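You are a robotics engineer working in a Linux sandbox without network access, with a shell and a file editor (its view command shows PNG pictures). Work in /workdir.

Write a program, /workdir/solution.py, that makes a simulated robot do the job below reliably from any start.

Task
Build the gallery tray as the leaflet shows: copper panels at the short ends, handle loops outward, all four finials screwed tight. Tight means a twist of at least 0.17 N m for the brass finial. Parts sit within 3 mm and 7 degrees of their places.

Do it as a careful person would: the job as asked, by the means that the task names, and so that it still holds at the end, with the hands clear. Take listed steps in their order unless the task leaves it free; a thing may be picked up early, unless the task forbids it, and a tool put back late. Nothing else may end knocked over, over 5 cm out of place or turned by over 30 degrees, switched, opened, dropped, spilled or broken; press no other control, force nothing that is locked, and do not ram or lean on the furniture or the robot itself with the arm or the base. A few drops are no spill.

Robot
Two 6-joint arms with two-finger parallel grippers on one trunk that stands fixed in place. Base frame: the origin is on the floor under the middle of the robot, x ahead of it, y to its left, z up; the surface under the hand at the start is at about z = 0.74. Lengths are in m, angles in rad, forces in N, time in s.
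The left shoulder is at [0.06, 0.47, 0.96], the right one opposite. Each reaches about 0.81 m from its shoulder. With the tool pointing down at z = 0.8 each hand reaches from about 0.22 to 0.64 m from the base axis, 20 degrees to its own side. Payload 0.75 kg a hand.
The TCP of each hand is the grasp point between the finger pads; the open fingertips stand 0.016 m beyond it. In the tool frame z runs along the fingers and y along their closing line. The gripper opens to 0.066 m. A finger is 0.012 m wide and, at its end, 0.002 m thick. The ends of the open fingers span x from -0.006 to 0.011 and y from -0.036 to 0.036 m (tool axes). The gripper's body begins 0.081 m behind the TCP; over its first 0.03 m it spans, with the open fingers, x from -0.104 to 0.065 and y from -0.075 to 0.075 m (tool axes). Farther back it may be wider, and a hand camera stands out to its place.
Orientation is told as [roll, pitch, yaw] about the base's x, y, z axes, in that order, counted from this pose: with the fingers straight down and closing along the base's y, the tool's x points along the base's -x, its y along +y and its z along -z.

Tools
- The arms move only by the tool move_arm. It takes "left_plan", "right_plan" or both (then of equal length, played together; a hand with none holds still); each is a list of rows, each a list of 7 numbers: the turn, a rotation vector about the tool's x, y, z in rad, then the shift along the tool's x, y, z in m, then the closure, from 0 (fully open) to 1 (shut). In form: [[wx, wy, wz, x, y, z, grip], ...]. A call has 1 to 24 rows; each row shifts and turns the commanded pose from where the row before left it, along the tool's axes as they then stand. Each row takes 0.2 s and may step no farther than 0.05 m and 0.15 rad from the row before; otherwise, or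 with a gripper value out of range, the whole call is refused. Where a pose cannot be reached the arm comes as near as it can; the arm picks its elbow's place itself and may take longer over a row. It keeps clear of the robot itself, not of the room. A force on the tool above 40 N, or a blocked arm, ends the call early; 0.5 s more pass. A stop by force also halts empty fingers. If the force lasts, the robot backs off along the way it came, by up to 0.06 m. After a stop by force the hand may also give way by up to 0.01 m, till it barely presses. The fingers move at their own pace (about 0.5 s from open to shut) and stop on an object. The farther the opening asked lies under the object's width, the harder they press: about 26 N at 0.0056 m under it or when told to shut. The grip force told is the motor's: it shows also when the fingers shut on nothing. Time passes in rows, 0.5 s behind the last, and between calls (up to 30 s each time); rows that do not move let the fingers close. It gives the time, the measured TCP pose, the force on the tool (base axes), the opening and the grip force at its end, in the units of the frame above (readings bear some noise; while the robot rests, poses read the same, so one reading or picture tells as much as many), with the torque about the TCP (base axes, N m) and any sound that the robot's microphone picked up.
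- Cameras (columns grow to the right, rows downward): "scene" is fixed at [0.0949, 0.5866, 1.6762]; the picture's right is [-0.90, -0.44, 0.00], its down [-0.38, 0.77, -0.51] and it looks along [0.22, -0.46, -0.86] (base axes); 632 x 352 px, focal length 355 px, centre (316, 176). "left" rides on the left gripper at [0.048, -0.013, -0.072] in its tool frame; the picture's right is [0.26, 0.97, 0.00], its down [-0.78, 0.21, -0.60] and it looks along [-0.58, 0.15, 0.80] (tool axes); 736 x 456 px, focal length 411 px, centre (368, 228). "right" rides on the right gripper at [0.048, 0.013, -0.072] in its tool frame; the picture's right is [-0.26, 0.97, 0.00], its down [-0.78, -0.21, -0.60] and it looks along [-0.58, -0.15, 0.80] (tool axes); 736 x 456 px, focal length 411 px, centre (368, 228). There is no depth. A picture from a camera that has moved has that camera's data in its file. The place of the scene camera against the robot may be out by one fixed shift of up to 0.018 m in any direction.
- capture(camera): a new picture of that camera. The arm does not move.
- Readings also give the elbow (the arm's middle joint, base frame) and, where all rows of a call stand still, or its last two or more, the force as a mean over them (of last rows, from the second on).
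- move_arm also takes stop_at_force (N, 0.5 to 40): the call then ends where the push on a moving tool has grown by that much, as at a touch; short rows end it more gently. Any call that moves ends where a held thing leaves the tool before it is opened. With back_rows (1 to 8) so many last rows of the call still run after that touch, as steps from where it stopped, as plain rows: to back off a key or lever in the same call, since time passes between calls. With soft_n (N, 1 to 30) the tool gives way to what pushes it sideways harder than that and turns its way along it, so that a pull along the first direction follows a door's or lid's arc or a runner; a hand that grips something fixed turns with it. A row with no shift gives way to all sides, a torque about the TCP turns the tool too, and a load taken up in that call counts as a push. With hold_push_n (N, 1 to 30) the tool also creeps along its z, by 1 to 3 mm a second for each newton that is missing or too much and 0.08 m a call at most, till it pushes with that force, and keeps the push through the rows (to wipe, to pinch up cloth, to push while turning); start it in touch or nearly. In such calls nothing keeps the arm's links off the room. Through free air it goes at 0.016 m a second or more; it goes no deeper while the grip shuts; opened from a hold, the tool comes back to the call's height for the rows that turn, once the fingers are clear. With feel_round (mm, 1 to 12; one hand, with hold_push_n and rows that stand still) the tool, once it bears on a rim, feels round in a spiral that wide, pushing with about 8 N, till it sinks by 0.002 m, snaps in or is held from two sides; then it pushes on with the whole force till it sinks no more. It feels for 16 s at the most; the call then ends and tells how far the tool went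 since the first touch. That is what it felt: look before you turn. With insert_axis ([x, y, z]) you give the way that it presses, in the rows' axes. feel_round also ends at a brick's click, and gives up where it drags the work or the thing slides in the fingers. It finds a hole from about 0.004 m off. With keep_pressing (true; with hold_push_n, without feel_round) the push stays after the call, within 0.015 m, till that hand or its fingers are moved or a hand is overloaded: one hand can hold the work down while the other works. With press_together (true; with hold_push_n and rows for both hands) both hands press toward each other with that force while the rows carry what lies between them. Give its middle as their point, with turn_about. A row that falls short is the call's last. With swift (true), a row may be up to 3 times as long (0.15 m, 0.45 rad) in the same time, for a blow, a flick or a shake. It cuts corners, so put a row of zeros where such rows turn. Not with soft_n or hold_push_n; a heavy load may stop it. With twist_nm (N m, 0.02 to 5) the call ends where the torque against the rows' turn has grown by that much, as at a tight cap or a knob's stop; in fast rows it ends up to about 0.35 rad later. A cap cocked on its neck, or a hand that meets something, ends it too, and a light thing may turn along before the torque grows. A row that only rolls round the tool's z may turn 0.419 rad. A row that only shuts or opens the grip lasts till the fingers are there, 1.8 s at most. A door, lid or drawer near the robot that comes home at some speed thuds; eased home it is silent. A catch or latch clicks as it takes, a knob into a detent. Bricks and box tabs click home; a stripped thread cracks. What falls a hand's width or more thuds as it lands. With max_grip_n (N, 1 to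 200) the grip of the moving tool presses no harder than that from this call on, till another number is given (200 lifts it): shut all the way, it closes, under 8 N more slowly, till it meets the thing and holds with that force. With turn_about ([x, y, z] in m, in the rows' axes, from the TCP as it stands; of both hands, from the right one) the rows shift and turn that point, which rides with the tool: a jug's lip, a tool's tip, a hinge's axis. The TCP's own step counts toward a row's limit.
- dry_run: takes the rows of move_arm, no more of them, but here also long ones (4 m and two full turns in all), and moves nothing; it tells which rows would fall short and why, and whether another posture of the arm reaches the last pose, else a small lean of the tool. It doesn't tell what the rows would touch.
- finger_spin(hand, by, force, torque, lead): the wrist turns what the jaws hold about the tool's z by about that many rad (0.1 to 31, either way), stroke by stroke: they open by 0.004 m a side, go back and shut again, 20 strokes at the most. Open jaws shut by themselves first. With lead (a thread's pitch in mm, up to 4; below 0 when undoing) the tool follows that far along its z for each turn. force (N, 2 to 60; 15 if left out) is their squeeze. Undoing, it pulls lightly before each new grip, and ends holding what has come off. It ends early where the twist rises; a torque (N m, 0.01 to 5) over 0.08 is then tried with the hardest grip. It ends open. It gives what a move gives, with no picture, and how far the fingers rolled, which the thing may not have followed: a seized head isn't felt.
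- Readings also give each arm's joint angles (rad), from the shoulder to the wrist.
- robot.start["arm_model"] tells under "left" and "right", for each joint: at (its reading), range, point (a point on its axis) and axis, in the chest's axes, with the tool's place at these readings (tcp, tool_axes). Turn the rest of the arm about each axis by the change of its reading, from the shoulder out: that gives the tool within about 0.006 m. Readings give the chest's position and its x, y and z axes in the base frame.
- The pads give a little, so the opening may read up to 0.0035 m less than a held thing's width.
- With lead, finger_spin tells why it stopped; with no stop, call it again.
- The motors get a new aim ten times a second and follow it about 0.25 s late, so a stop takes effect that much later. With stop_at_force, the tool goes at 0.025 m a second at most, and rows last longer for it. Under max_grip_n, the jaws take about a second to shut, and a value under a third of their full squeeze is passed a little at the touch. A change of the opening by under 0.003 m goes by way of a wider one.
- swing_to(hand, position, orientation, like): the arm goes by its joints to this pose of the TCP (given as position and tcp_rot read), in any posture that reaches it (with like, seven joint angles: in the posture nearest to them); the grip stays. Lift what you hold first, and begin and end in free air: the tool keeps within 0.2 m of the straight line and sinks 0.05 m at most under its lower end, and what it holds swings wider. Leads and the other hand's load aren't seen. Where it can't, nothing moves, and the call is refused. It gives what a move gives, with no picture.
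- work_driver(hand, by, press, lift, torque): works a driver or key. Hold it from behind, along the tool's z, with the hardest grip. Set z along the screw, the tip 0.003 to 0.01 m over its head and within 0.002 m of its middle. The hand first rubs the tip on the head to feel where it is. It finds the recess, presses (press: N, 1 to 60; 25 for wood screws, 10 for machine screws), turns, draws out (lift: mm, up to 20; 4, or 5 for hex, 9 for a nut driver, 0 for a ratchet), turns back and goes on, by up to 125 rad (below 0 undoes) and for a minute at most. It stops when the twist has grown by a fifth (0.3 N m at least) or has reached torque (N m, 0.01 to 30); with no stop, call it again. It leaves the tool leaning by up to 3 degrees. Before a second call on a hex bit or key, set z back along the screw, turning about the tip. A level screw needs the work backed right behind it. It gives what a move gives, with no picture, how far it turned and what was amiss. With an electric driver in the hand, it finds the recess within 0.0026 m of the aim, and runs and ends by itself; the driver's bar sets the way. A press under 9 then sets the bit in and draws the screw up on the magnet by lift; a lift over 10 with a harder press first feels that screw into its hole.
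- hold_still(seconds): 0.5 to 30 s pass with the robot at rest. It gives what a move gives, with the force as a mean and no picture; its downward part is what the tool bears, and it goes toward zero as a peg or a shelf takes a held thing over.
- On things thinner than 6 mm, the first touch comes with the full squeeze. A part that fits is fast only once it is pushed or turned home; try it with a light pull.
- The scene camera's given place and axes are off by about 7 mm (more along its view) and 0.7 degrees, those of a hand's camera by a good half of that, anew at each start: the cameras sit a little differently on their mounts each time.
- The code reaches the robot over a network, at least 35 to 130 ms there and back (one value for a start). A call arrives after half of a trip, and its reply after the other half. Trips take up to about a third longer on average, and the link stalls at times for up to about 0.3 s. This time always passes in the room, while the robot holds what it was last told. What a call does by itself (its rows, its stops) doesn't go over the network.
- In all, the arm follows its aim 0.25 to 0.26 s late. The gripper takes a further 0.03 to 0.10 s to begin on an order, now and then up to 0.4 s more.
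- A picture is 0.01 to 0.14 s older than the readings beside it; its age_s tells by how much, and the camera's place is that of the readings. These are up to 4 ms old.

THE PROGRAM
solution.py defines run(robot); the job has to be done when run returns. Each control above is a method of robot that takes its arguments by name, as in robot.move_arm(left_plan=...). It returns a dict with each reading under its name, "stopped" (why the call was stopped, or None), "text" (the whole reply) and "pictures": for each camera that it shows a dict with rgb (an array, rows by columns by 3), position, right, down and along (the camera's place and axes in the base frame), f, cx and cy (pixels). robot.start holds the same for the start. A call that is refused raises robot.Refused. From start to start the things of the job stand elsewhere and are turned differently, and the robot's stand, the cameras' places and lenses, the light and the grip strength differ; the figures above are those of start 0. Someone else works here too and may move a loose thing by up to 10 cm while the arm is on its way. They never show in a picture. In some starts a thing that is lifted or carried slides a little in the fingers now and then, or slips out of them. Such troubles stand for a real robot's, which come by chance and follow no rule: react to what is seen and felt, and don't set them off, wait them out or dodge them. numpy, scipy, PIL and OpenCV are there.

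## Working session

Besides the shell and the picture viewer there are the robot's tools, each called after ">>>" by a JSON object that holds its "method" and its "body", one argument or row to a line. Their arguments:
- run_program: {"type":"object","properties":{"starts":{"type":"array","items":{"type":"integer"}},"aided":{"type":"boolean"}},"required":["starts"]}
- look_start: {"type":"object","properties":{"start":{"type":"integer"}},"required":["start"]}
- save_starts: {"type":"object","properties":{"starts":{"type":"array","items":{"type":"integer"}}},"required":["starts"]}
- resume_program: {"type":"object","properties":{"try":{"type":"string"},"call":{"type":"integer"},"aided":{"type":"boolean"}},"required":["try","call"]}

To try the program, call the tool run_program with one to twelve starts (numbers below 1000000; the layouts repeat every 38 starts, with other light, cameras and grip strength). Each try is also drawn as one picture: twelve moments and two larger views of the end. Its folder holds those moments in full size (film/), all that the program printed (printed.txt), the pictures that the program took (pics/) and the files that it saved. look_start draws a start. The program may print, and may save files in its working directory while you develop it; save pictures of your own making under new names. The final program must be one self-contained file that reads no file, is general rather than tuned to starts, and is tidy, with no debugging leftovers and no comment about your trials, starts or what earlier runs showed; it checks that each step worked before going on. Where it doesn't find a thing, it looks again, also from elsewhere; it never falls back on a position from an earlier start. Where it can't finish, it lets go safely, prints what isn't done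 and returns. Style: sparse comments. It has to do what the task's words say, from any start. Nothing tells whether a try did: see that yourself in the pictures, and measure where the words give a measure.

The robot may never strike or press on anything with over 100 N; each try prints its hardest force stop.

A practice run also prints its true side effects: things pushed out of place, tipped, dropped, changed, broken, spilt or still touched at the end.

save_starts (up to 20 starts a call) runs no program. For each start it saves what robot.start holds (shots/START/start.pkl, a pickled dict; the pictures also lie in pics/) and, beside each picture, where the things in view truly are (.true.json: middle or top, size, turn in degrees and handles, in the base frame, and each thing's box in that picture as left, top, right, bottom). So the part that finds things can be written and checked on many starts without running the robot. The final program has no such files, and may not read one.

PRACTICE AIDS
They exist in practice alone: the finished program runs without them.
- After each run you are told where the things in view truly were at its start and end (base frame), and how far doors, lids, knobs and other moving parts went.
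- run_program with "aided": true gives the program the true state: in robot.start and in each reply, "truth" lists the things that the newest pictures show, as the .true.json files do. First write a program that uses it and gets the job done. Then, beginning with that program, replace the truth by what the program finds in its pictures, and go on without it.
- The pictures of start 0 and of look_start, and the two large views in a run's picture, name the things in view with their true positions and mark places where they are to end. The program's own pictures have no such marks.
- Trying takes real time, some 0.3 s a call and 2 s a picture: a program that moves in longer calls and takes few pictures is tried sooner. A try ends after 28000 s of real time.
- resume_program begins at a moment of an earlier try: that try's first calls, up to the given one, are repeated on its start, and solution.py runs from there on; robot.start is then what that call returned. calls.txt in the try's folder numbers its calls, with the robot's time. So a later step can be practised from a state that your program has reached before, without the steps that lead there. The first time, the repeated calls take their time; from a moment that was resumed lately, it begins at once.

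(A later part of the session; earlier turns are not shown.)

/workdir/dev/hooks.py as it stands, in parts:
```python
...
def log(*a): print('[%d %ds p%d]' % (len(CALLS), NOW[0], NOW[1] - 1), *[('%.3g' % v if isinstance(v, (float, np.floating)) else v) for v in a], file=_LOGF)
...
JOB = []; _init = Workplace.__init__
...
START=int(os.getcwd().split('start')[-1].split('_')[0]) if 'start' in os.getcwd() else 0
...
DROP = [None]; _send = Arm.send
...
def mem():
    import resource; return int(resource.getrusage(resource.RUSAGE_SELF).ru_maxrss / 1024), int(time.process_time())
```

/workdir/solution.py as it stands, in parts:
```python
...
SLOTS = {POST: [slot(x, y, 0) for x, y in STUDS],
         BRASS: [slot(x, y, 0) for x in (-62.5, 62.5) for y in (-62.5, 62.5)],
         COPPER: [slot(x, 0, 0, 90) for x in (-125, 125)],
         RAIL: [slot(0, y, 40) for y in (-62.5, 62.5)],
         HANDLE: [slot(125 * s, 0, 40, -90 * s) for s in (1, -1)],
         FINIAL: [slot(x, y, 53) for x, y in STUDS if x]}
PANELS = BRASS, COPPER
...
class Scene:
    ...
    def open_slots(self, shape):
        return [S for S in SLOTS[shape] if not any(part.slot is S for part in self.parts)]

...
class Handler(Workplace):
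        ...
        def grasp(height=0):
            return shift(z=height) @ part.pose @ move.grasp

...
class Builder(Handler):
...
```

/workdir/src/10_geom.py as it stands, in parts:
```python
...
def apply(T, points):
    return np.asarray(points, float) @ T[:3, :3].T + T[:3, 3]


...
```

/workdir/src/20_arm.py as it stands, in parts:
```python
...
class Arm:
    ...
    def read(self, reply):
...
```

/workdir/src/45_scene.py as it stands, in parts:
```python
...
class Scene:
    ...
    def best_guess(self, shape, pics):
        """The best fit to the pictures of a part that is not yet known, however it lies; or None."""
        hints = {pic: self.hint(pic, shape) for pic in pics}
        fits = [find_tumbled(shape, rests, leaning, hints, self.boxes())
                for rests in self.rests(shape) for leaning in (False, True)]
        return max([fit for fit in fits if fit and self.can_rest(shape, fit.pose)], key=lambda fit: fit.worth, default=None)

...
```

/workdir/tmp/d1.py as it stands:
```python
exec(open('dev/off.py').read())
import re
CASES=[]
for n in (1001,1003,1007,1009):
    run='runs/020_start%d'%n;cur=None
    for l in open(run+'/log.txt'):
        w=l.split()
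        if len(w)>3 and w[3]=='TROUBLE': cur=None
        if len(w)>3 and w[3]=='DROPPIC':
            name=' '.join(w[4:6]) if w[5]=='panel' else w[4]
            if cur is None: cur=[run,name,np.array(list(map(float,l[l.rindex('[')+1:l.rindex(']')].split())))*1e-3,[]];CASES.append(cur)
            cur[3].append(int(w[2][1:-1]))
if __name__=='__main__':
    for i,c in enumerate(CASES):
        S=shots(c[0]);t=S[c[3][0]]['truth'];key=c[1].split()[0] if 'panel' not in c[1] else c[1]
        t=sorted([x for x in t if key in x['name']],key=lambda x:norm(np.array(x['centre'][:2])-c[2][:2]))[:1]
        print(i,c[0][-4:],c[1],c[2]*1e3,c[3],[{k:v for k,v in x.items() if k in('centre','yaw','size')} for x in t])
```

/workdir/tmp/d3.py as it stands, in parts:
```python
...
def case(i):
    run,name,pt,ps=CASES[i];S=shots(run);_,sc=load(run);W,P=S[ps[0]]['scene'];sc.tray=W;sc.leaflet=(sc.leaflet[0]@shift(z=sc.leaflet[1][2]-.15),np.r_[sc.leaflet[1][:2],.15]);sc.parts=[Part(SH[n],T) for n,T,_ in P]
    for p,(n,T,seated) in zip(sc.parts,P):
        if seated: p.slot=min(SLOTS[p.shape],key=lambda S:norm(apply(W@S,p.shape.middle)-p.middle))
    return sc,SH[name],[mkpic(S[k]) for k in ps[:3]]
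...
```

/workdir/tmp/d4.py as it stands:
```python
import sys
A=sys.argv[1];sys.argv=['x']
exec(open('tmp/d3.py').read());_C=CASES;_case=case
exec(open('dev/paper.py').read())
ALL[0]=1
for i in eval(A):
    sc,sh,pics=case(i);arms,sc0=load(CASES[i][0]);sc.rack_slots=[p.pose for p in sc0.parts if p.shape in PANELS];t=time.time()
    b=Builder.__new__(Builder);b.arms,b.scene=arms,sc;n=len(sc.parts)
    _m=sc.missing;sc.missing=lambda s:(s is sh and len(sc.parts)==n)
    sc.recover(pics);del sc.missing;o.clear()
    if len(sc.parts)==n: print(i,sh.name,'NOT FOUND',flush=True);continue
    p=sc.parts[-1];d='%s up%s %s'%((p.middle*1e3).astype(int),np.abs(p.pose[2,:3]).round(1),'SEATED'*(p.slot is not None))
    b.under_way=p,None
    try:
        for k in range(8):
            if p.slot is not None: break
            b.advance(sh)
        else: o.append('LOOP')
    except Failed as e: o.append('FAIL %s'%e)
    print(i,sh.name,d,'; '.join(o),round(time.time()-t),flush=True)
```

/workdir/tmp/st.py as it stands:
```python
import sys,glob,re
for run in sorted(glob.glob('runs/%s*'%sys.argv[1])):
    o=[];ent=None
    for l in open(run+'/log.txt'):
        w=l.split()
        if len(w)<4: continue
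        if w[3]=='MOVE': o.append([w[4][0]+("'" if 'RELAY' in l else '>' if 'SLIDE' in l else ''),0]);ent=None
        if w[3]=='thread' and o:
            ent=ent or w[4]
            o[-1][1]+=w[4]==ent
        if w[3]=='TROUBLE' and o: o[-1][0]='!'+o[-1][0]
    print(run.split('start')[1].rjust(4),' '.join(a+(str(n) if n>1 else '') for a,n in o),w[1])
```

```bash
cd /workdir && export OMP_NUM_THREADS=1 && sed -i 's/^    _m=sc.missing;/    for q in sc.parts: q.tight=True\n    _m=sc.missing;/' tmp/d4.py && (python3 tmp/d4.py "range(0,57,2)" > tmp/m1.txt 2>&1 &  python3 tmp/d4.py "range(1,57,2)" > tmp/m2.txt 2>&1; wait); cat tmp/m1.txt tmp/m2.txt | sort -n | cut -c1-260
```

```text
0 brass panel [355  61 769] up[0. 0. 1.] SEATED  3
1 brass panel [488 364 771] up[0. 0. 1.]  bras 0.1 l t0 3
2 copper panel [491 383 767] up[0.  1.  0.3]  copp 11.1 slide l [39 -5] @491,383; copp> 4.0 l t-15 x35 w39/49; copp 3.1 r t0 6
3 copper panel [479 292 771] up[0. 0. 1.]  copp 0.1 l t0 3
4 rail [585  98 743] up[0. 0. 1.]  rail 3.0 l t30 4
5 handle [ 364 -262  751] up[0. 0. 1.]  hand 0.2 r t0 2
6 handle [ 334 -454  750] up[0. 0. 1.]  hand 0.2 r t-10 2
7 finial [ 480 -305  752] up[0. 0. 1.]  fini 0.2 r t0 3
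8 finial [ 664 -299  753] up[0. 0. 1.]  fini> 4.3 r t15; fini 0.2 r t0 5
9 finial [294  31 753] up[0. 0. 1.]  fini 0.2 l t0 3
10 brass panel [473 271 771] up[0. 0. 1.]  bras 0.1 l t0 3
11 brass panel [577 303 767] up[0.5 0.9 0. ]  NOPULL; bras> 5.2 l t30 x-35 w39/49; bras 4.8 r t-20 6
12 brass panel [479 379 771] up[0. 0. 1.]  bras 0.1 l t0 3
13 rail [288 133 744] up[0. 0. 1.]  rail 0.4 l t0 2
14 rail [556  57 744] up[0. 0. 1.]  rail 1.6 l t30 2
15 handle [ 340 -175  751] up[0. 0. 1.]  hand 0.2 r t0 2
16 handle [ 366 -384  750] up[0. 0. 1.]  hand 0.2 r t0 2
17 finial [ 570 -303  753] up[0. 0. 1.]  pull [ -3 -29]; fini 0.2 r t0 3
18 finial [ 508 -145  753] up[0. 0. 1.]  pull [ -3 -29]; fini 0.2 r t0 3
19 finial [ 451 -229  754] up[0. 0. 1.]  pull [ -3 -29]; fini 0.2 r t0 3
20 brass panel [450 249 741] up[0. 1. 0.]  bras> 6.8 l t30 x-35 w39/49; bras 3.6 r t-10 6
21 brass panel [439 469 771] up[0. 0. 1.]  bras 0.1 l t0 3
22 brass panel [450 249 741] up[0. 1. 0.]  bras> 3.7 l t0 x35 w39/49; bras 3.2 r t10 6
23 copper panel [434 434 771] up[0. 0. 1.]  copp 0.2 l t0 3
24 rail NOT FOUND
25 handle [ 320 -171  750] up[0. 0. 1.]  hand 0.1 r t0 2
26 handle [ 315 -281  752] up[0. 0. 1.]  hand 0.2 r t0 2
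27 finial [ 471 -235  754] up[0. 0. 1.]  fini 0.2 r t0 3
28 finial [344 -87 763] up[0. 0. 1.]  fini> 3.9 r t-15; fini 0.2 r t0 5
29 finial [ 631 -319  753] up[0. 0. 1.]  fini> 3.5 r t15; fini 0.1 r t0 5
30 brass panel [489 181 753] up[0.  0.8 0.6]  bras 18.9 slide l [ 16 -36] @489,181; pull [-29  -1]; bras 16.5 slide l [-27 -29] @472,150; bras> 10.7 l t0 x48 w3/11 @450,127; bras 1.9 l t30 6
31 brass panel [485 301 767] up[0.  1.  0.2]  pull [-29  -1]; bras 14.7 slide l [-37  14] @485,301; bras> 4.3 l t0 x-35 w39/49; bras 3.7 r t-10 7
32 copper panel [481 376 762] up[0. 1. 0.]  pull [-29  -1]; copp 11.2 slide l [-39  -1] @481,376; copp> 3.6 l t0 x-35 w39/49; copp 3.1 r t0 7
33 copper panel [484 266 764] up[0.  1.  0.1]  pull [-29  -1]; copp> 5.2 l t15 x-35 w39/49; copp 3.1 r t0 6
34 rail [ 597 -178  744] up[0.  0.1 1. ]  rail 3.3 r t45 5
35 handle [ 397 -176  751] up[0. 0. 1.]  hand 1.3 r t-10 2
36 handle [ 417 -403  751] up[0. 0. 1.]  hand 0.6 r t-10 2
37 finial [ 542 -214  753] up[0. 0. 1.]  pull [-29  -1]; fini 0.1 r t0 3
38 finial [ 543 -212  754] up[0. 0. 1.]  pull [-29  -1]; fini 0.1 r t0 3
39 finial [ 446 -286  753] up[0. 0. 1.]  pull [-29  -1]; fini 0.2 r t0 3
40 finial [ 543 -212  753] up[0. 0. 1.]  pull [-29  -1]; fini 0.1 r t0 3
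41 brass panel [393 -37 769] up[0. 0. 1.] SEATED  2
42 copper panel [413  11 771] up[0.4 0.9 0. ]  copp> 3.6 l t30 x-35 w39/49; copp 3.1 r t0 4
43 finial [ 493 -213  752] up[1. 0. 0.]  fini> 13.9 r t-90 x0 w23/29 @493,-213; fini> 7.9 l t-45; fini 0.6 l t0 8
44 copper panel [406  38 751] up[0. 1. 0.]  copp> 5.5 l t0 x-20 w39/49; copp 3.7 r t0 5
45 post [449  85 770] up[0. 0. 1.]  post 0.3 l t0 2
46 post [389 507 759] up[0. 0. 1.]  post 0.4 l t0 2
47 post [477  -1 770] up[0. 0. 1.] SEATED  2
48 post [534 382 759] up[0. 0. 1.]  post 0.3 l t0 2
49 post [423 212 749] up[1. 0. 0.]  NOPULL; post> 8.3 l t90 x0 w20/36; post 5.1 r t-38 6
50 post [494 580 749] up[1. 0. 0.]  NOPULL; post> 6.3 l t55 x0 w20/36; post 0.4 l t0 6
51 post [333 410 759] up[0. 0. 1.]  post 0.6 l t0 2
52 post [464 556 760] up[0. 0. 1.]  post 0.4 l t0 2
53 post [304 328 760] up[0. 0. 1.]  post 2.5 l t-30 2
54 post [452 215 749] up[1. 0. 0.]  post> 8.0 l t-45; post 1.9 r t20 3
55 post [430 567 749] up[1. 0. 0.]  post 4.7 l t-38 3
56 handle [ 454 -241  751] up[0. 0. 1.]  hand 0.1 r t0 1
```

```bash
cd /workdir && export OMP_NUM_THREADS=1 && python3 tmp/d3.py "[24]" && python3 - <<'E'
import sys;sys.argv=['x']
exec(open('tmp/d3.py').read())
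sc,sh,pics=case(24)
cv2.imwrite('tmp/a.png',hs([cv2.resize(p.rgb[:,:,::-1],None,fx=.6,fy=.6) for p in pics]))
for k in range(3):
  f=sc.best_guess(sh,pics);print(f and (f.worth,f.match,apply(f.pose,sh.middle)))
E
```

```text
24 rail 0.56 0.71 85 [421.97  45.65 775.52] [0.15 0.15 0.98] low 749.1 [-12] 1.5s
(np.float64(85.41800131621183), 0.5580865603644647, array([0.42, 0.05, 0.78]))
(np.float64(99.19164385618988), 0.5896860986547086, array([0.42, 0.05, 0.78]))
(np.float64(86.14120686495745), 0.5580865603644647, array([0.42, 0.05, 0.77]))
```

View /workdir/tmp/a.png

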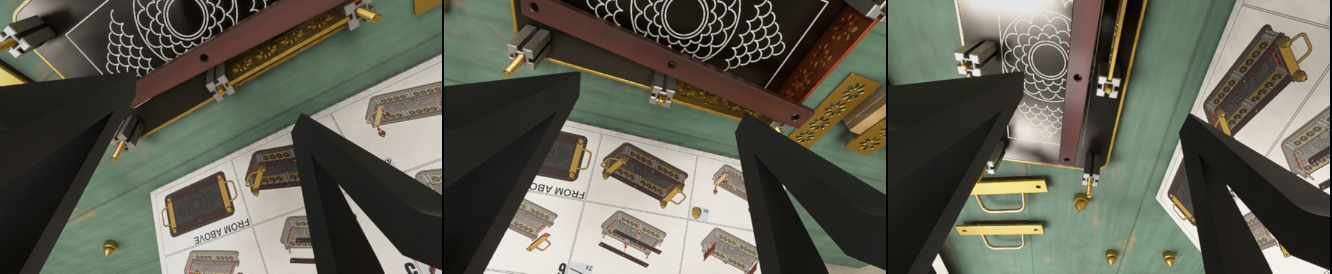

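```bash
cd /workdir && cat > dev/e17.py <<'E'

def emulate_drops(b):
    rng = np.random.default_rng(START); _take = b.take; left = [7]
    def take(m):
        DROP[0] = None; _take(m)
        if left[0] and m.part.slot is None and not m.grasp.edgewise and rng.random() < (0.45 if m.part.shape in PANELS else 0.2):
            left[0] -= 1; DROP[0] = rng.uniform(0.09, 0.3)
    b.take = take
_run = run; _init3 = Builder.__init__
def _init4(b, robot):
    _init3(b, robot)
    if 1000 <= START < 2000: emulate_drops(b)
Builder.__init__ = _init4
def run(robot):
    import traceback
    try: _run(robot)
    except Exception: log('CRASH', traceback.format_exc())
    b = JOB[0]
    log('END', {s.name: len(b.scene.open_slots(s)) for s in SLOTS if b.scene.open_slots(s)}, sum(p.tight for p in b.scene.parts), mem())
E
cat src/*.py dev/hooks.py dev/e17.py > solution.py && python3 -m py_compile solution.py && cp -r src tmp/src_022
```

```text
(no output)
```

>>> {"method": "run_program", "body": {
  "starts": [117,136,115,119,122,128,139,150,1039,1041,1032,1028],
  "aided": true
}}

```text
start 117: the program ran to its end; ended at 1532 s after 1017 calls; force stops 0; side effects: none; picture: runs/022_start117/film.png
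truly, at the start (base frame, m): oblong tray middle [0.362, 0.023, 0.777], turned -96.0 degrees; grooved post middle [0.389, 0.212, 0.76], turned 123.0 degrees; grooved post middle [0.455, 0.236, 0.76], turned -144.0 degrees; grooved post middle [0.334, 0.344, 0.76], turned -171.0 degrees; grooved post middle [0.462, 0.558, 0.76], turned -79.0 degrees; grooved post middle [0.198, 0.442, 0.76], turned 142.0 degrees; grooved post middle [0.335, 0.46, 0.76], turned 116.0 degrees; brass panel middle [0.491, 0.467, 0.772], turned -16.0 degrees; brass panel middle [0.472, 0.398, 0.772], turned -16.0 degrees; brass panel middle [0.462, 0.363, 0.772], turned -16.0 degrees; brass panel middle [0.443, 0.294, 0.772], turned -16.0 degrees; copper panel middle [0.481, 0.432, 0.772], turned -16.0 degrees; copper panel middle [0.452, 0.328, 0.772], turned -16.0 degrees; wooden rail middle [0.207, 0.053, 0.744], turned -89.0 degrees; wooden rail middle [0.509, -0.078, 0.744], turned 94.0 degrees; loop handle middle [0.257, -0.184, 0.752], turned -87.0 degrees
truly, at the end (base frame, m): oblong tray middle [0.4, 0.017, 0.777], turned -97.0 degrees; grooved post middle [0.461, 0.009, 0.77], turned 83.0 degrees; grooved post middle [0.338, 0.025, 0.77], turned 83.0 degrees; grooved post middle [0.477, 0.134, 0.77], turned -97.0 degrees; grooved post middle [0.353, 0.149, 0.77], turned -7.0 degrees; brass panel middle [0.469, 0.072, 0.77], turned -97.0 degrees; brass panel middle [0.345, 0.086, 0.77], turned -97.0 degrees; brass panel middle [0.329, -0.036, 0.77], turned -97.0 degrees; brass panel middle [0.453, -0.053, 0.77], turned 83.0 degrees; copper panel middle [0.384, -0.106, 0.77], turned -8.0 degrees; wooden rail middle [0.338, 0.025, 0.794], turned -97.0 degrees; wooden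 rail middle [0.463, 0.009, 0.794], turned 83.0 degrees; loop handle middle [0.381, -0.125, 0.802], turned -97.0 degrees; loop handle middle [0.418, 0.161, 0.802], turned 83.0 degrees; brass finial middle [0.322, -0.099, 0.818], turned -118.0 degrees; brass finial middle [0.354, 0.149, 0.818], turned -23.0 degrees

start 136: the program ran to its end; ended at 1727 s after 1076 calls; force stops 0; side effects: none; picture: runs/022_start136/film.png
truly, at the start (base frame, m): oblong tray middle [0.362, 0.109, 0.777], turned -91.0 degrees; grooved post middle [0.468, 0.593, 0.76], turned -86.0 degrees; grooved post middle [0.331, 0.412, 0.76], turned -9.0 degrees; grooved post middle [0.282, 0.369, 0.76], turned 48.0 degrees; grooved post middle [0.529, 0.371, 0.76], turned -38.0 degrees; grooved post middle [0.231, 0.556, 0.76], turned -87.0 degrees; grooved post middle [0.206, 0.505, 0.76], turned -33.0 degrees; brass panel middle [0.425, 0.491, 0.772], turned -6.0 degrees; brass panel middle [0.418, 0.42, 0.772], turned -6.0 degrees; brass panel middle [0.414, 0.384, 0.772], turned -6.0 degrees; brass panel middle [0.406, 0.312, 0.772], turned -6.0 degrees; copper panel middle [0.422, 0.456, 0.772], turned -6.0 degrees; copper panel middle [0.41, 0.348, 0.772], turned -6.0 degrees; wooden rail middle [0.22, 0.2, 0.744], turned -89.0 degrees; wooden rail middle [0.507, -0.011, 0.744], turned 96.0 degrees; loop handle middle [0.307, -0.111, 0.752], turned 84.0 degrees
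truly, at the end (base frame, m): oblong tray middle [0.33, 0.113, 0.777], turned -88.0 degrees; grooved post middle [0.273, -0.014, 0.77], turned -178.0 degrees; grooved post middle [0.393, 0.115, 0.77], turned 2.0 degrees; grooved post middle [0.268, 0.111, 0.77], turned 2.0 degrees; grooved post middle [0.397, -0.009, 0.77], turned 2.0 degrees; grooved post middle [0.263, 0.235, 0.77], turned -88.0 degrees; brass panel middle [0.396, 0.053, 0.77], turned -88.0 degrees; brass panel middle [0.391, 0.177, 0.77], turned -88.0 degrees; copper panel middle [0.336, -0.012, 0.77], turned 2.0 degrees; copper panel middle [0.326, 0.237, 0.77], turned 2.0 degrees; wooden rail middle [0.393, 0.115, 0.794], turned -88.0 degrees; wooden rail middle [0.267, 0.111, 0.794], turned -88.0 degrees; loop handle middle [0.326, 0.257, 0.802], turned 92.0 degrees; loop handle middle [0.337, -0.031, 0.802], turned -88.0 degrees; brass finial middle [0.397, -0.009, 0.818], turned -24.0 degrees; brass finial middle [0.263, 0.236, 0.818], turned 131.0 degrees

start 115: the program ran to its end; ended at 1824 s after 1187 calls; force stops 0; side effects: none; picture: runs/022_start115/film.png
truly, at the start (base frame, m): oblong tray middle [0.454, -0.104, 0.777], turned -91.0 degrees; grooved post middle [0.448, 0.128, 0.76], turned -115.0 degrees; grooved post middle [0.691, 0.244, 0.76], turned 83.0 degrees; grooved post middle [0.301, 0.331, 0.76], turned 147.0 degrees; grooved post middle [0.446, 0.32, 0.76], turned -121.0 degrees; grooved post middle [0.446, 0.371, 0.76], turned -10.0 degrees; grooved post middle [0.348, 0.08, 0.76], turned 78.0 degrees; brass panel middle [0.535, 0.31, 0.772], turned 0.0 degrees; brass panel middle [0.535, 0.238, 0.772], turned 0.0 degrees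; brass panel middle [0.535, 0.202, 0.772], turned 0.0 degrees; brass panel middle [0.535, 0.13, 0.772], turned 0.0 degrees; copper panel middle [0.535, 0.274, 0.772], turned 0.0 degrees; copper panel middle [0.535, 0.166, 0.772], turned 0.0 degrees; wooden rail middle [0.295, -0.076, 0.744], turned -91.0 degrees; wooden rail middle [0.605, -0.065, 0.744], turned -83.0 degrees; loop handle middle [0.414, -0.334, 0.752], turned 74.0 degrees
truly, at the end (base frame, m): oblong tray middle [0.377, -0.054, 0.777], turned -97.0 degrees; grooved post middle [0.438, -0.061, 0.77], turned 173.0 degrees; grooved post middle [0.33, 0.078, 0.77], turned 177.0 degrees; grooved post middle [0.423, -0.185, 0.77], turned -7.0 degrees; brass panel middle [0.431, -0.123, 0.77], turned -97.0 degrees; brass panel middle [0.447, 0.001, 0.77], turned -97.0 degrees; copper panel middle [0.362, -0.179, 0.77], turned -7.0 degrees; wooden rail middle [0.314, -0.046, 0.794], turned -97.0 degrees; wooden rail middle [0.438, -0.061, 0.794], turned -97.0 degrees; loop handle middle [0.394, 0.09, 0.802], turned 83.0 degrees; loop handle middle [0.36, -0.197, 0.802], turned -97.0 degrees; brass finial middle [0.3, -0.17, 0.818], turned -117.0 degrees; brass finial middle [0.424, -0.185, 0.818], turned 131.0 degrees; brass finial middle [0.33, 0.078, 0.818], turned -65.0 degrees; brass finial middle [0.454, 0.063, 0.818], turned 111.0 degrees; panel rack middle [0.535, 0.221, 0.751], turned -90.0 degrees

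start 119: the program ran to its end; ended at 1797 s after 1148 calls; force stops 0; side effects: none; picture: runs/022_start119/film.png
truly, at the start (base frame, m): oblong tray middle [0.483, 0.003, 0.777], turned 92.0 degrees; grooved post middle [0.448, 0.341, 0.76], turned 137.0 degrees; grooved post middle [0.387, 0.22, 0.76], turned 53.0 degrees; grooved post middle [0.33, 0.36, 0.76], turned 179.0 degrees; grooved post middle [0.426, 0.438, 0.76], turned 173.0 degrees; grooved post middle [0.346, 0.435, 0.76], turned -155.0 degrees; grooved post middle [0.674, 0.389, 0.76], turned -57.0 degrees; brass panel middle [0.54, 0.427, 0.772], turned 16.0 degrees; brass panel middle [0.56, 0.357, 0.772], turned 16.0 degrees; brass panel middle [0.57, 0.323, 0.772], turned 16.0 degrees; brass panel middle [0.59, 0.254, 0.772], turned 16.0 degrees; copper panel middle [0.55, 0.392, 0.772], turned 16.0 degrees; copper panel middle [0.58, 0.288, 0.772], turned 16.0 degrees; wooden rail middle [0.315, 0.022, 0.744], turned 99.0 degrees; wooden rail middle [0.611, 0.033, 0.744], turned -88.0 degrees; loop handle middle [0.46, -0.248, 0.752], turned -101.0 degrees
truly, at the end (base frame, m): oblong tray middle [0.384, -0.028, 0.777], turned 107.0 degrees; grooved post middle [0.362, -0.166, 0.77], turned 107.0 degrees; grooved post middle [0.444, -0.009, 0.77], turned -73.0 degrees; grooved post middle [0.287, 0.073, 0.77], turned 107.0 degrees; grooved post middle [0.481, -0.128, 0.77], turned -163.0 degrees; brass panel middle [0.463, -0.069, 0.77], turned -73.0 degrees; brass panel middle [0.306, 0.013, 0.77], turned -73.0 degrees; brass panel middle [0.343, -0.107, 0.77], turned -72.0 degrees; brass panel middle [0.425, 0.05, 0.77], turned -73.0 degrees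; copper panel middle [0.346, 0.091, 0.77], turned 17.0 degrees; copper panel middle [0.422, -0.147, 0.77], turned 18.0 degrees; wooden rail middle [0.323, -0.046, 0.794], turned 107.0 degrees; wooden rail middle [0.443, -0.009, 0.794], turned -73.0 degrees; loop handle middle [0.426, -0.166, 0.802], turned -73.0 degrees; loop handle middle [0.34, 0.11, 0.802], turned 108.0 degrees; brass finial middle [0.406, 0.11, 0.818], turned 32.0 degrees

start 122: the program ran to its end; ended at 1669 s after 1067 calls; force stops 0; side effects: none; picture: runs/022_start122/film.png
truly, at the start (base frame, m): oblong tray middle [0.37, 0.05, 0.777], turned -90.0 degrees; grooved post middle [0.676, 0.207, 0.76], turned 30.0 degrees; grooved post middle [0.334, 0.39, 0.76], turned -120.0 degrees; grooved post middle [0.235, 0.458, 0.76], turned -27.0 degrees; grooved post middle [0.32, 0.283, 0.76], turned 80.0 degrees; grooved post middle [0.242, 0.232, 0.76], turned -94.0 degrees; grooved post middle [0.243, 0.522, 0.76], turned 2.0 degrees; brass panel middle [0.434, 0.448, 0.772], turned -2.0 degrees; brass panel middle [0.431, 0.376, 0.772], turned -2.0 degrees; brass panel middle [0.43, 0.34, 0.772], turned -2.0 degrees; brass panel middle [0.428, 0.269, 0.772], turned -2.0 degrees; copper panel middle [0.433, 0.412, 0.772], turned -2.0 degrees; copper panel middle [0.429, 0.304, 0.772], turned -2.0 degrees; wooden rail middle [0.222, 0.069, 0.744], turned -80.0 degrees; wooden rail middle [0.523, 0.115, 0.744], turned 89.0 degrees; loop handle middle [0.281, -0.171, 0.752], turned -89.0 degrees
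truly, at the end (base frame, m): oblong tray middle [0.381, 0.045, 0.777], turned -95.0 degrees; grooved post middle [0.33, 0.175, 0.77], turned 175.0 degrees; grooved post middle [0.443, 0.04, 0.77], turned 176.0 degrees; grooved post middle [0.433, -0.085, 0.77], turned 85.0 degrees; grooved post middle [0.319, 0.051, 0.77], turned -95.0 degrees; brass panel middle [0.438, -0.023, 0.77], turned 85.0 degrees; brass panel middle [0.324, 0.112, 0.77], turned -95.0 degrees; brass panel middle [0.448, 0.102, 0.77], turned -95.0 degrees; copper panel middle [0.37, -0.079, 0.77], turned 175.0 degrees; copper panel middle [0.391, 0.17, 0.77], turned -5.0 degrees; wooden rail middle [0.319, 0.05, 0.794], turned -95.0 degrees; wooden rail middle [0.444, 0.039, 0.794], turned 85.0 degrees; loop handle middle [0.369, -0.099, 0.802], turned -95.0 degrees; loop handle middle [0.393, 0.189, 0.802], turned 85.0 degrees; brass finial middle [0.454, 0.164, 0.818], turned 1.0 degrees; brass finial middle [0.33, 0.175, 0.818], turned 85.0 degrees

start 128: the program ran to its end; ended at 1541 s after 989 calls; force stops 0; side effects: none; picture: runs/022_start128/film.png
truly, at the start (base frame, m): oblong tray middle [0.378, -0.063, 0.777], turned -87.0 degrees; grooved post middle [0.529, 0.364, 0.76], turned -125.0 degrees; grooved post middle [0.24, 0.33, 0.76], turned -123.0 degrees; grooved post middle [0.34, 0.126, 0.76], turned -47.0 degrees; grooved post middle [0.63, 0.23, 0.76], turned -166.0 degrees; grooved post middle [0.21, 0.159, 0.76], turned -40.0 degrees; grooved post middle [0.246, 0.406, 0.76], turned 176.0 degrees; brass panel middle [0.413, 0.369, 0.772], turned -10.0 degrees; brass panel middle [0.4, 0.298, 0.772], turned -10.0 degrees; brass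 panel middle [0.393, 0.263, 0.772], turned -10.0 degrees; brass panel middle [0.38, 0.192, 0.772], turned -10.0 degrees; copper panel middle [0.406, 0.334, 0.772], turned -10.0 degrees; copper panel middle [0.387, 0.228, 0.772], turned -10.0 degrees; wooden rail middle [0.226, -0.045, 0.744], turned -102.0 degrees; wooden rail middle [0.532, 0.044, 0.744], turned 90.0 degrees; loop handle middle [0.286, -0.286, 0.752], turned 89.0 degrees
truly, at the end (base frame, m): oblong tray middle [0.378, -0.062, 0.777], turned -87.0 degrees; grooved post middle [0.446, -0.184, 0.77], turned 4.0 degrees; grooved post middle [0.44, -0.059, 0.77], turned 3.0 degrees; grooved post middle [0.309, 0.06, 0.77], turned 92.0 degrees; brass panel middle [0.319, -0.128, 0.77], turned 93.0 degrees; brass panel middle [0.312, -0.004, 0.77], turned -87.0 degrees; brass panel middle [0.437, 0.003, 0.77], turned -87.0 degrees; brass panel middle [0.444, -0.121, 0.77], turned -87.0 degrees; copper panel middle [0.383, -0.187, 0.77], turned 3.0 degrees; copper panel middle [0.371, 0.063, 0.77], turned 3.0 degrees; wooden rail middle [0.315, -0.065, 0.794], turned -87.0 degrees; wooden rail middle [0.441, -0.059, 0.794], turned 93.0 degrees; loop handle middle [0.385, -0.206, 0.802], turned -87.0 degrees; loop handle middle [0.371, 0.083, 0.802], turned 93.0 degrees; brass finial middle [0.321, -0.19, 0.818], turned 177.0 degrees; brass finial middle [0.434, 0.066, 0.818], turned 127.0 degrees

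start 139: the program ran to its end; ended at 1962 s after 1310 calls; force stops 0; side effects: none; picture: runs/022_start139/film.png
truly, at the start (base frame, m): oblong tray middle [0.496, 0.056, 0.777], turned -92.0 degrees; grooved post middle [0.381, 0.292, 0.76], turned 58.0 degrees; grooved post middle [0.336, 0.301, 0.76], turned -89.0 degrees; grooved post middle [0.462, 0.499, 0.76], turned -116.0 degrees; grooved post middle [0.309, 0.346, 0.76], turned 91.0 degrees; grooved post middle [0.363, 0.24, 0.76], turned 90.0 degrees; grooved post middle [0.399, 0.394, 0.76], turned 156.0 degrees; brass panel middle [0.547, 0.445, 0.772], turned -10.0 degrees; brass panel middle [0.533, 0.374, 0.772], turned -10.0 degrees; brass panel middle [0.527, 0.339, 0.772], turned -10.0 degrees; brass panel middle [0.514, 0.268, 0.772], turned -10.0 degrees; copper panel middle [0.54, 0.41, 0.772], turned -10.0 degrees; copper panel middle [0.52, 0.303, 0.772], turned -10.0 degrees; wooden rail middle [0.354, 0.029, 0.744], turned -91.0 degrees; wooden rail middle [0.647, 0.143, 0.744], turned -86.0 degrees; loop handle middle [0.415, -0.184, 0.752], turned -70.0 degrees
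truly, at the end (base frame, m): oblong tray middle [0.4, 0.05, 0.777], turned -89.0 degrees; grooved post middle [0.34, -0.076, 0.77], turned -179.0 degrees; grooved post middle [0.337, 0.174, 0.77], turned -89.0 degrees; grooved post middle [0.462, 0.175, 0.77], turned -179.0 degrees; grooved post middle [0.338, 0.049, 0.77], turned 91.0 degrees; grooved post middle [0.463, 0.05, 0.77], turned 2.0 degrees; brass panel middle [0.338, 0.111, 0.77], turned -89.0 degrees; brass panel middle [0.463, 0.112, 0.77], turned 91.0 degrees; brass panel middle [0.464, -0.012, 0.77], turned -89.0 degrees; brass panel middle [0.339, -0.014, 0.77], turned -89.0 degrees; copper panel middle [0.403, -0.076, 0.77], turned 1.0 degrees; copper panel middle [0.4, 0.174, 0.77], turned 1.0 degrees; wooden rail middle [0.337, 0.049, 0.794], turned -89.0 degrees; wooden rail middle [0.464, 0.051, 0.794], turned -89.0 degrees; loop handle middle [0.403, -0.094, 0.802], turned -89.0 degrees; loop handle middle [0.4, 0.194, 0.802], turned 91.0 degrees

start 150: the program ran to its end; ended at 1564 s after 990 calls; force stops 0; side effects: none; picture: runs/022_start150/film.png
truly, at the start (base frame, m): oblong tray middle [0.386, 0.034, 0.777], turned -88.0 degrees; grooved post middle [0.462, 0.502, 0.76], turned -139.0 degrees; grooved post middle [0.343, 0.359, 0.76], turned -180.0 degrees; grooved post middle [0.511, 0.192, 0.76], turned -23.0 degrees; grooved post middle [0.595, 0.495, 0.76], turned -86.0 degrees; grooved post middle [0.283, 0.419, 0.76], turned 3.0 degrees; grooved post middle [0.705, 0.268, 0.76], turned 5.0 degrees; brass panel middle [0.477, 0.429, 0.772], turned 5.0 degrees; brass panel middle [0.482, 0.357, 0.772], turned 5.0 degrees; brass panel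 middle [0.485, 0.321, 0.772], turned 5.0 degrees; brass panel middle [0.491, 0.249, 0.772], turned 5.0 degrees; copper panel middle [0.48, 0.393, 0.772], turned 5.0 degrees; copper panel middle [0.488, 0.285, 0.772], turned 5.0 degrees; wooden rail middle [0.256, 0.122, 0.744], turned -91.0 degrees; wooden rail middle [0.597, 0.005, 0.744], turned -89.0 degrees; loop handle middle [0.353, -0.208, 0.752], turned 106.0 degrees
truly, at the end (base frame, m): oblong tray middle [0.384, 0.035, 0.777], turned -87.0 degrees; grooved post middle [0.316, 0.157, 0.77], turned 93.0 degrees; grooved post middle [0.447, 0.037, 0.77], turned -87.0 degrees; grooved post middle [0.322, 0.032, 0.77], turned -91.0 degrees; grooved post middle [0.452, -0.088, 0.77], turned -85.0 degrees; brass panel middle [0.319, 0.095, 0.77], turned -87.0 degrees; brass panel middle [0.445, 0.1, 0.77], turned -88.0 degrees; brass panel middle [0.45, -0.025, 0.77], turned -88.0 degrees; copper panel middle [0.379, 0.16, 0.77], turned 3.0 degrees; copper panel middle [0.39, -0.091, 0.77], turned -178.0 degrees; wooden rail middle [0.322, 0.032, 0.794], turned -87.0 degrees; wooden rail middle [0.447, 0.037, 0.794], turned -88.0 degrees; loop handle middle [0.378, 0.178, 0.802], turned 93.0 degrees; loop handle middle [0.392, -0.109, 0.802], turned -88.0 degrees; brass finial middle [0.452, -0.087, 0.818], turned -107.0 degrees; brass finial middle [0.328, -0.093, 0.818], turned 108.0 degrees

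start 1039: the program ran to its end; ended at 1083 s after 613 calls; force stops 0; side effects: none; picture: runs/022_start1039/film.png
truly, at the start (base frame, m): oblong tray middle [0.42, 0.0, 0.777], turned -90.0 degrees; grooved post middle [0.444, 0.179, 0.76], turned -113.0 degrees; grooved post middle [0.655, 0.383, 0.76], turned 175.0 degrees; grooved post middle [0.353, 0.195, 0.76], turned -161.0 degrees; grooved post middle [0.335, 0.34, 0.76], turned 5.0 degrees; grooved post middle [0.606, 0.494, 0.76], turned 103.0 degrees; brass panel middle [0.498, 0.439, 0.772], turned -8.0 degrees; brass panel middle [0.489, 0.367, 0.772], turned -8.0 degrees; brass panel middle [0.484, 0.332, 0.772], turned -8.0 degrees; brass panel middle [0.475, 0.26, 0.772], turned -8.0 degrees; copper panel middle [0.494, 0.403, 0.772], turned -8.0 degrees; copper panel middle [0.479, 0.296, 0.772], turned -8.0 degrees; wooden rail middle [0.3, 0.04, 0.744], turned -93.0 degrees; wooden rail middle [0.59, 0.101, 0.744], turned 87.0 degrees; loop handle middle [0.368, -0.26, 0.752], turned -67.0 degrees; loop handle middle [0.336, -0.453, 0.752], turned -140.0 degrees
truly, at the end (base frame, m): oblong tray middle [0.426, -0.006, 0.777], turned -94.0 degrees; grooved post middle [0.488, -0.01, 0.77], turned 176.0 degrees; grooved post middle [0.373, 0.124, 0.77], turned 176.0 degrees; grooved post middle [0.479, -0.135, 0.77], turned 86.0 degrees; grooved post middle [0.364, -0.001, 0.77], turned 176.0 degrees; grooved post middle [0.355, -0.125, 0.77], turned 86.0 degrees; grooved post middle [0.498, 0.114, 0.77], turned 91.0 degrees; brass panel middle [0.552, 0.376, 0.766], turned -7.0 degrees; brass panel middle [0.489, 0.366, 0.772], turned -8.0 degrees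; brass panel middle [0.359, -0.063, 0.77], turned -94.0 degrees; brass panel middle [0.484, -0.072, 0.77], turned -94.0 degrees; copper panel middle [0.494, 0.403, 0.772], turned -7.0 degrees; copper panel middle [0.479, 0.296, 0.772], turned -8.0 degrees; wooden rail middle [0.3, 0.04, 0.744], turned -93.0 degrees; wooden rail middle [0.59, 0.101, 0.744], turned 87.0 degrees; loop handle middle [0.368, -0.26, 0.752], turned -67.0 degrees
Stopped: a brass panel is not where it should be. Not done: 2 x brass panel, 2 x copper panel, 2 x rail, 2 x handle, 4 x finial

start 1041: the program ran to its end; ended at 2041 s after 1300 calls; force stops 0; side effects: none; picture: runs/022_start1041/film.png
truly, at the start (base frame, m): oblong tray middle [0.422, 0.063, 0.777], turned -95.0 degrees; grooved post middle [0.375, 0.556, 0.76], turned 180.0 degrees; grooved post middle [0.287, 0.519, 0.76], turned 161.0 degrees; grooved post middle [0.604, 0.286, 0.76], turned -47.0 degrees; grooved post middle [0.642, 0.517, 0.76], turned -168.0 degrees; grooved post middle [0.464, 0.552, 0.76], turned -115.0 degrees; grooved post middle [0.607, 0.237, 0.76], turned -173.0 degrees; brass panel middle [0.482, 0.448, 0.772], turned -2.0 degrees; brass panel middle [0.48, 0.376, 0.772], turned -2.0 degrees; brass panel middle [0.479, 0.34, 0.772], turned -2.0 degrees; brass panel middle [0.477, 0.268, 0.772], turned -2.0 degrees; copper panel middle [0.481, 0.412, 0.772], turned -2.0 degrees; copper panel middle [0.478, 0.304, 0.772], turned -2.0 degrees; wooden rail middle [0.29, 0.132, 0.744], turned -90.0 degrees; wooden rail middle [0.575, 0.047, 0.744], turned -79.0 degrees; loop handle middle [0.34, -0.181, 0.752], turned -119.0 degrees
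truly, at the end (base frame, m): oblong tray middle [0.418, 0.038, 0.777], turned -97.0 degrees; grooved post middle [0.464, -0.093, 0.77], turned 83.0 degrees; grooved post middle [0.371, 0.171, 0.77], turned 173.0 degrees; grooved post middle [0.479, 0.031, 0.77], turned -7.0 degrees; grooved post middle [0.356, 0.047, 0.77], turned -97.0 degrees; grooved post middle [0.34, -0.077, 0.77], turned 83.0 degrees; brass panel middle [0.487, 0.093, 0.77], turned -97.0 degrees; brass panel middle [0.472, -0.031, 0.77], turned 83.0 degrees; brass panel middle [0.347, -0.015, 0.77], turned -97.0 degrees; brass panel middle [0.363, 0.109, 0.77], turned -97.0 degrees; copper panel middle [0.402, -0.086, 0.77], turned 173.0 degrees; wooden rail middle [0.356, 0.047, 0.794], turned -97.0 degrees; wooden rail middle [0.48, 0.031, 0.794], turned -97.0 degrees; loop handle middle [0.399, -0.106, 0.802], turned -97.0 degrees; loop handle middle [0.435, 0.182, 0.802], turned 83.0 degrees; brass finial middle [0.371, 0.17, 0.818], turned 177.0 degrees

start 1032: the program ran to its end; ended at 2205 s after 1388 calls; force stops 0; side effects: none; picture: runs/022_start1032/film.png
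truly, at the start (base frame, m): oblong tray middle [0.373, 0.003, 0.777], turned -90.0 degrees; grooved post middle [0.235, 0.47, 0.76], turned -168.0 degrees; grooved post middle [0.326, 0.474, 0.76], turned 47.0 degrees; grooved post middle [0.532, 0.29, 0.76], turned -63.0 degrees; grooved post middle [0.51, 0.188, 0.76], turned 120.0 degrees; grooved post middle [0.431, 0.515, 0.76], turned 87.0 degrees; grooved post middle [0.266, 0.202, 0.76], turned -128.0 degrees; brass panel middle [0.429, 0.42, 0.772], turned 2.0 degrees; brass panel middle [0.431, 0.348, 0.772], turned 2.0 degrees; brass panel middle [0.432, 0.312, 0.772], turned 2.0 degrees; brass panel middle [0.434, 0.24, 0.772], turned 2.0 degrees; copper panel middle [0.43, 0.384, 0.772], turned 2.0 degrees; copper panel middle [0.433, 0.276, 0.772], turned 2.0 degrees; wooden rail middle [0.21, 0.08, 0.744], turned -94.0 degrees; wooden rail middle [0.524, 0.02, 0.744], turned -76.0 degrees; loop handle middle [0.26, -0.247, 0.752], turned -148.0 degrees
truly, at the end (base frame, m): oblong tray middle [0.37, 0.004, 0.777], turned -91.0 degrees; grooved post middle [0.305, -0.12, 0.77], turned -94.0 degrees; grooved post middle [0.309, 0.13, 0.77], turned -1.0 degrees; grooved post middle [0.434, 0.128, 0.77], turned -92.0 degrees; grooved post middle [0.432, 0.003, 0.77], turned 1.0 degrees; grooved post middle [0.43, -0.122, 0.77], turned 89.0 degrees; grooved post middle [0.307, 0.005, 0.77], turned 178.0 degrees; brass panel middle [0.432, -0.059, 0.77], turned 89.0 degrees; brass panel middle [0.433, 0.065, 0.77], turned -91.0 degrees; brass panel middle [0.308, 0.067, 0.77], turned -91.0 degrees; brass panel middle [0.306, -0.058, 0.77], turned -91.0 degrees; copper panel middle [0.368, -0.122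, 0.77], turned -1.0 degrees; copper panel middle [0.372, 0.13, 0.77], turned -1.0 degrees; wooden rail middle [0.307, 0.006, 0.794], turned -91.0 degrees; wooden rail middle [0.432, 0.004, 0.794], turned -91.0 degrees; loop handle middle [0.372, 0.149, 0.802], turned 89.0 degrees

start 1028: the program ran to its end; ended at 1276 s after 724 calls; force stops 0; side effects: none; picture: runs/022_start1028/film.png
truly, at the start (base frame, m): oblong tray middle [0.476, 0.031, 0.777], turned -96.0 degrees; grooved post middle [0.314, 0.216, 0.76], turned -100.0 degrees; grooved post middle [0.31, 0.395, 0.76], turned -85.0 degrees; grooved post middle [0.554, 0.561, 0.76], turned -64.0 degrees; grooved post middle [0.579, 0.228, 0.76], turned 6.0 degrees; grooved post middle [0.644, 0.34, 0.76], turned 167.0 degrees; grooved post middle [0.436, 0.434, 0.76], turned 151.0 degrees; brass panel middle [0.551, 0.464, 0.772], turned -11.0 degrees; brass panel middle [0.537, 0.393, 0.772], turned -11.0 degrees; brass panel middle [0.53, 0.358, 0.772], turned -11.0 degrees; brass panel middle [0.516, 0.287, 0.772], turned -11.0 degrees; copper panel middle [0.544, 0.429, 0.772], turned -11.0 degrees; copper panel middle [0.523, 0.323, 0.772], turned -11.0 degrees; wooden rail middle [0.326, -0.012, 0.744], turned -88.0 degrees; wooden rail middle [0.648, 0.054, 0.744], turned -88.0 degrees; loop handle middle [0.423, -0.224, 0.752], turned -94.0 degrees
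truly, at the end (base frame, m): oblong tray middle [0.468, 0.035, 0.777], turned -97.0 degrees; grooved post middle [0.516, -0.097, 0.77], turned 83.0 degrees; grooved post middle [0.392, -0.082, 0.77], turned -7.0 degrees; grooved post middle [0.422, 0.166, 0.77], turned -97.0 degrees; grooved post middle [0.546, 0.151, 0.77], turned -7.0 degrees; grooved post middle [0.531, 0.027, 0.77], turned 173.0 degrees; grooved post middle [0.406, 0.042, 0.77], turned 173.0 degrees; brass panel middle [0.56, 0.414, 0.768], turned 5.0 degrees; brass panel middle [0.414, 0.104, 0.77], turned -97.0 degrees; brass panel middle [0.509, 0.258, 0.756], turned 5.0 degrees; brass panel middle [0.399, -0.021, 0.77], turned 83.0 degrees; copper panel middle [0.559, 0.393, 0.772], turned 5.0 degrees; copper panel middle [0.517, 0.284, 0.769], turned 6.0 degrees; wooden rail middle [0.326, -0.012, 0.744], turned -88.0 degrees; wooden rail middle [0.648, 0.054, 0.744], turned -88.0 degrees; loop handle middle [0.423, -0.224, 0.752], turned -94.0 degrees
Stopped: the brass panel is not in the fingers. Not done: 2 x brass panel, 2 x copper panel, 2 x rail, 2 x handle, 4 x finial
```

```bash
cd /workdir && python3 tmp/st.py 022 && grep -h -E "END|CRASH" runs/022_*/log.txt && grep -E "TROUBLE|DEVDROP|INSPECT|found|gone|REFUSED" runs/022_start1[1-5]?/log.txt | sed 's/runs.022_start//; s/.log.txt//' | cut -c1-170
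```

```text
1028 p p p !p p p p' p !b' !b b !b b b> b> b> b> !b !b !b b> b> b> b> b> 1275s
1032 p p p p p2 p' !p p b b b !b b c' !c c c' !c c c' !c c c' !c c> c c' c c r r> r !h h h' h f f f' f f' f 2204s
1039 p p p p p p' p b' b b !b !b !b b> !b !b b> !b !b b> !b !b 1082s
1041 p p p p p p' p b b !b b !b b b' !b c !c !c c r !r r h h' h f f2 f' f f f' !f f' !f' f' f' f 2040s
 115 p p p p p' p p' p b' b b' b b' b b c' c c r r> r h h' h f f2 f' f f' f 1824s
 117 p p p p p p' p b b b b c' c c r r> r h h' h f f f' f f' f 1531s
 119 p !p p p p' p p p' p b' b b b b c' c c r r> r h h' h f f f' !f !f !f !f !f !f !f f f' f 1796s
 122 p !p p p p p' p p' p b b b b c c2 r r> r> r h h' h f f f' f f' f2 1669s
 128 p p p p p p' p b' b b b b c' c c r r h h f f f' f f' f 1541s
 136 !p p p p p p p' p b b b b c c r r> r h h' h f f f' f f' f 1726s
 139 p p p p p p' p b'2 !b4 !b !b'8 !b'5 !b' b' b b b b2 c' c c2 r r> !r r> r h h' h f f f' f f' f 1961s
 150 p p p p p p b b b b c' c c r !r> r h h' h f f f' f f' f 1563s
[724 1275s p194] END {'brass panel': 2, 'copper panel': 2, 'rail': 2, 'handle': 2, 'finial': 4} 0 (274, 162)
[1388 2204s p301] END {} 4 (270, 174)
[613 1082s p177] END {'brass panel': 2, 'copper panel': 2, 'rail': 2, 'handle': 2, 'finial': 4} 0 (271, 143)
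[1300 2040s p284] END {} 4 (269, 162)
[1187 1824s p231] END {} 4 (272, 99)
[1017 1531s p210] END {} 4 (270, 104)
[1148 1796s p230] END {} 4 (274, 116)
[1067 1669s p218] END {} 4 (269, 122)
[989 1541s p206] END {} 4 (274, 97)
[1076 1726s p216] END {} 4 (278, 109)
[1310 1961s p253] END {} 4 (269, 122)
[990 1563s p208] END {} 4 (266, 102)
119:[143 246s p55] TROUBLE the post is not in the fingers
119:[146 249s p56] INSPECT [450.5 337.1 760. ]
119:[153 266s p59]     found post 134 0.663 [450. 338. 760.] [ 0.  0. 10.] 
119:[930 1442s p198] TROUBLE the left arm fell short
119:[943 1459s p200] TROUBLE the left arm fell short
119:[946 1463s p200] TROUBLE the left arm fell short
119:[951 1471s p201] TROUBLE stopped in row 5 (left hand): the arm was blocked; the commanded pose is now the measured one
119:[953 1475s p201] TROUBLE the left arm fell short
119:[954 1477s p201] TROUBLE stopped in row 3 (left hand): the arm was blocked; the commanded pose is now the measured one
119:[956 1479s p201] TROUBLE the finial is not in the fingers
119:[959 1483s p202] INSPECT [407.7 106.1 760. ]
119:[967 1503s p205]     found finial 54 0.628 [406.3 108.  823.8] [ 0.1  0.1 10. ] SEATED
122:[144 237s p56] TROUBLE stopped in row 9 (left hand): the held thing left the tool; the commanded pose is now the measured one
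122:[148 240s p57] INSPECT [364.  246.6 760. ]
122:[156 259s p60]     gone post [320.5 280.6 759.9]
122:[156 259s p60]     found post 140 0.678 [325.8 260.4 750. ] [10.  0.  0.] 
122:[156 259s p60]     found post 90.7 0.575 [314.5 209.7 750. ] [10.  0.  0.] 
136:[118 208s p51] TROUBLE stopped in row 8 (left hand): the held thing left the tool; the commanded pose is now the measured one
136:[122 212s p52] INSPECT [469.9 177.1 760. ]
136:[130 232s p55]     found post 93.7 0.719 [543.8 308.8 750. ] [10.  0.  0.] 
139:[364 567s p96] TROUBLE the right arm fell short
139:[365 569s p96] TROUBLE stopped in row 4 (right hand): the arm was blocked; the commanded pose is now the measured one
139:[447 690s p107] TROUBLE the brass panel does not go in
139:[498 766s p114] TROUBLE the right arm fell short
139:[499 768s p114] TROUBLE stopped in row 3 (right hand): the arm was blocked; the commanded pose is now the measured one
139:[762 1141s p169] TROUBLE the rail is not in the fingers
139:[765 1147s p170] INSPECT [539.6  39.4 760. ]
139:[773 1163s p173]     found rail 154 0.725 [584.8  64.1 744.4] [ 0.  0. 10.] 
150:[492 766s p128] TROUBLE a rail is not where it should be
150:[494 770s p129] INSPECT [562.1 122.4 760. ]
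150:[502 787s p132]     found rail 128 0.766 [537.9 -49.4 744.5] [ 0.  0. 10.] 
```

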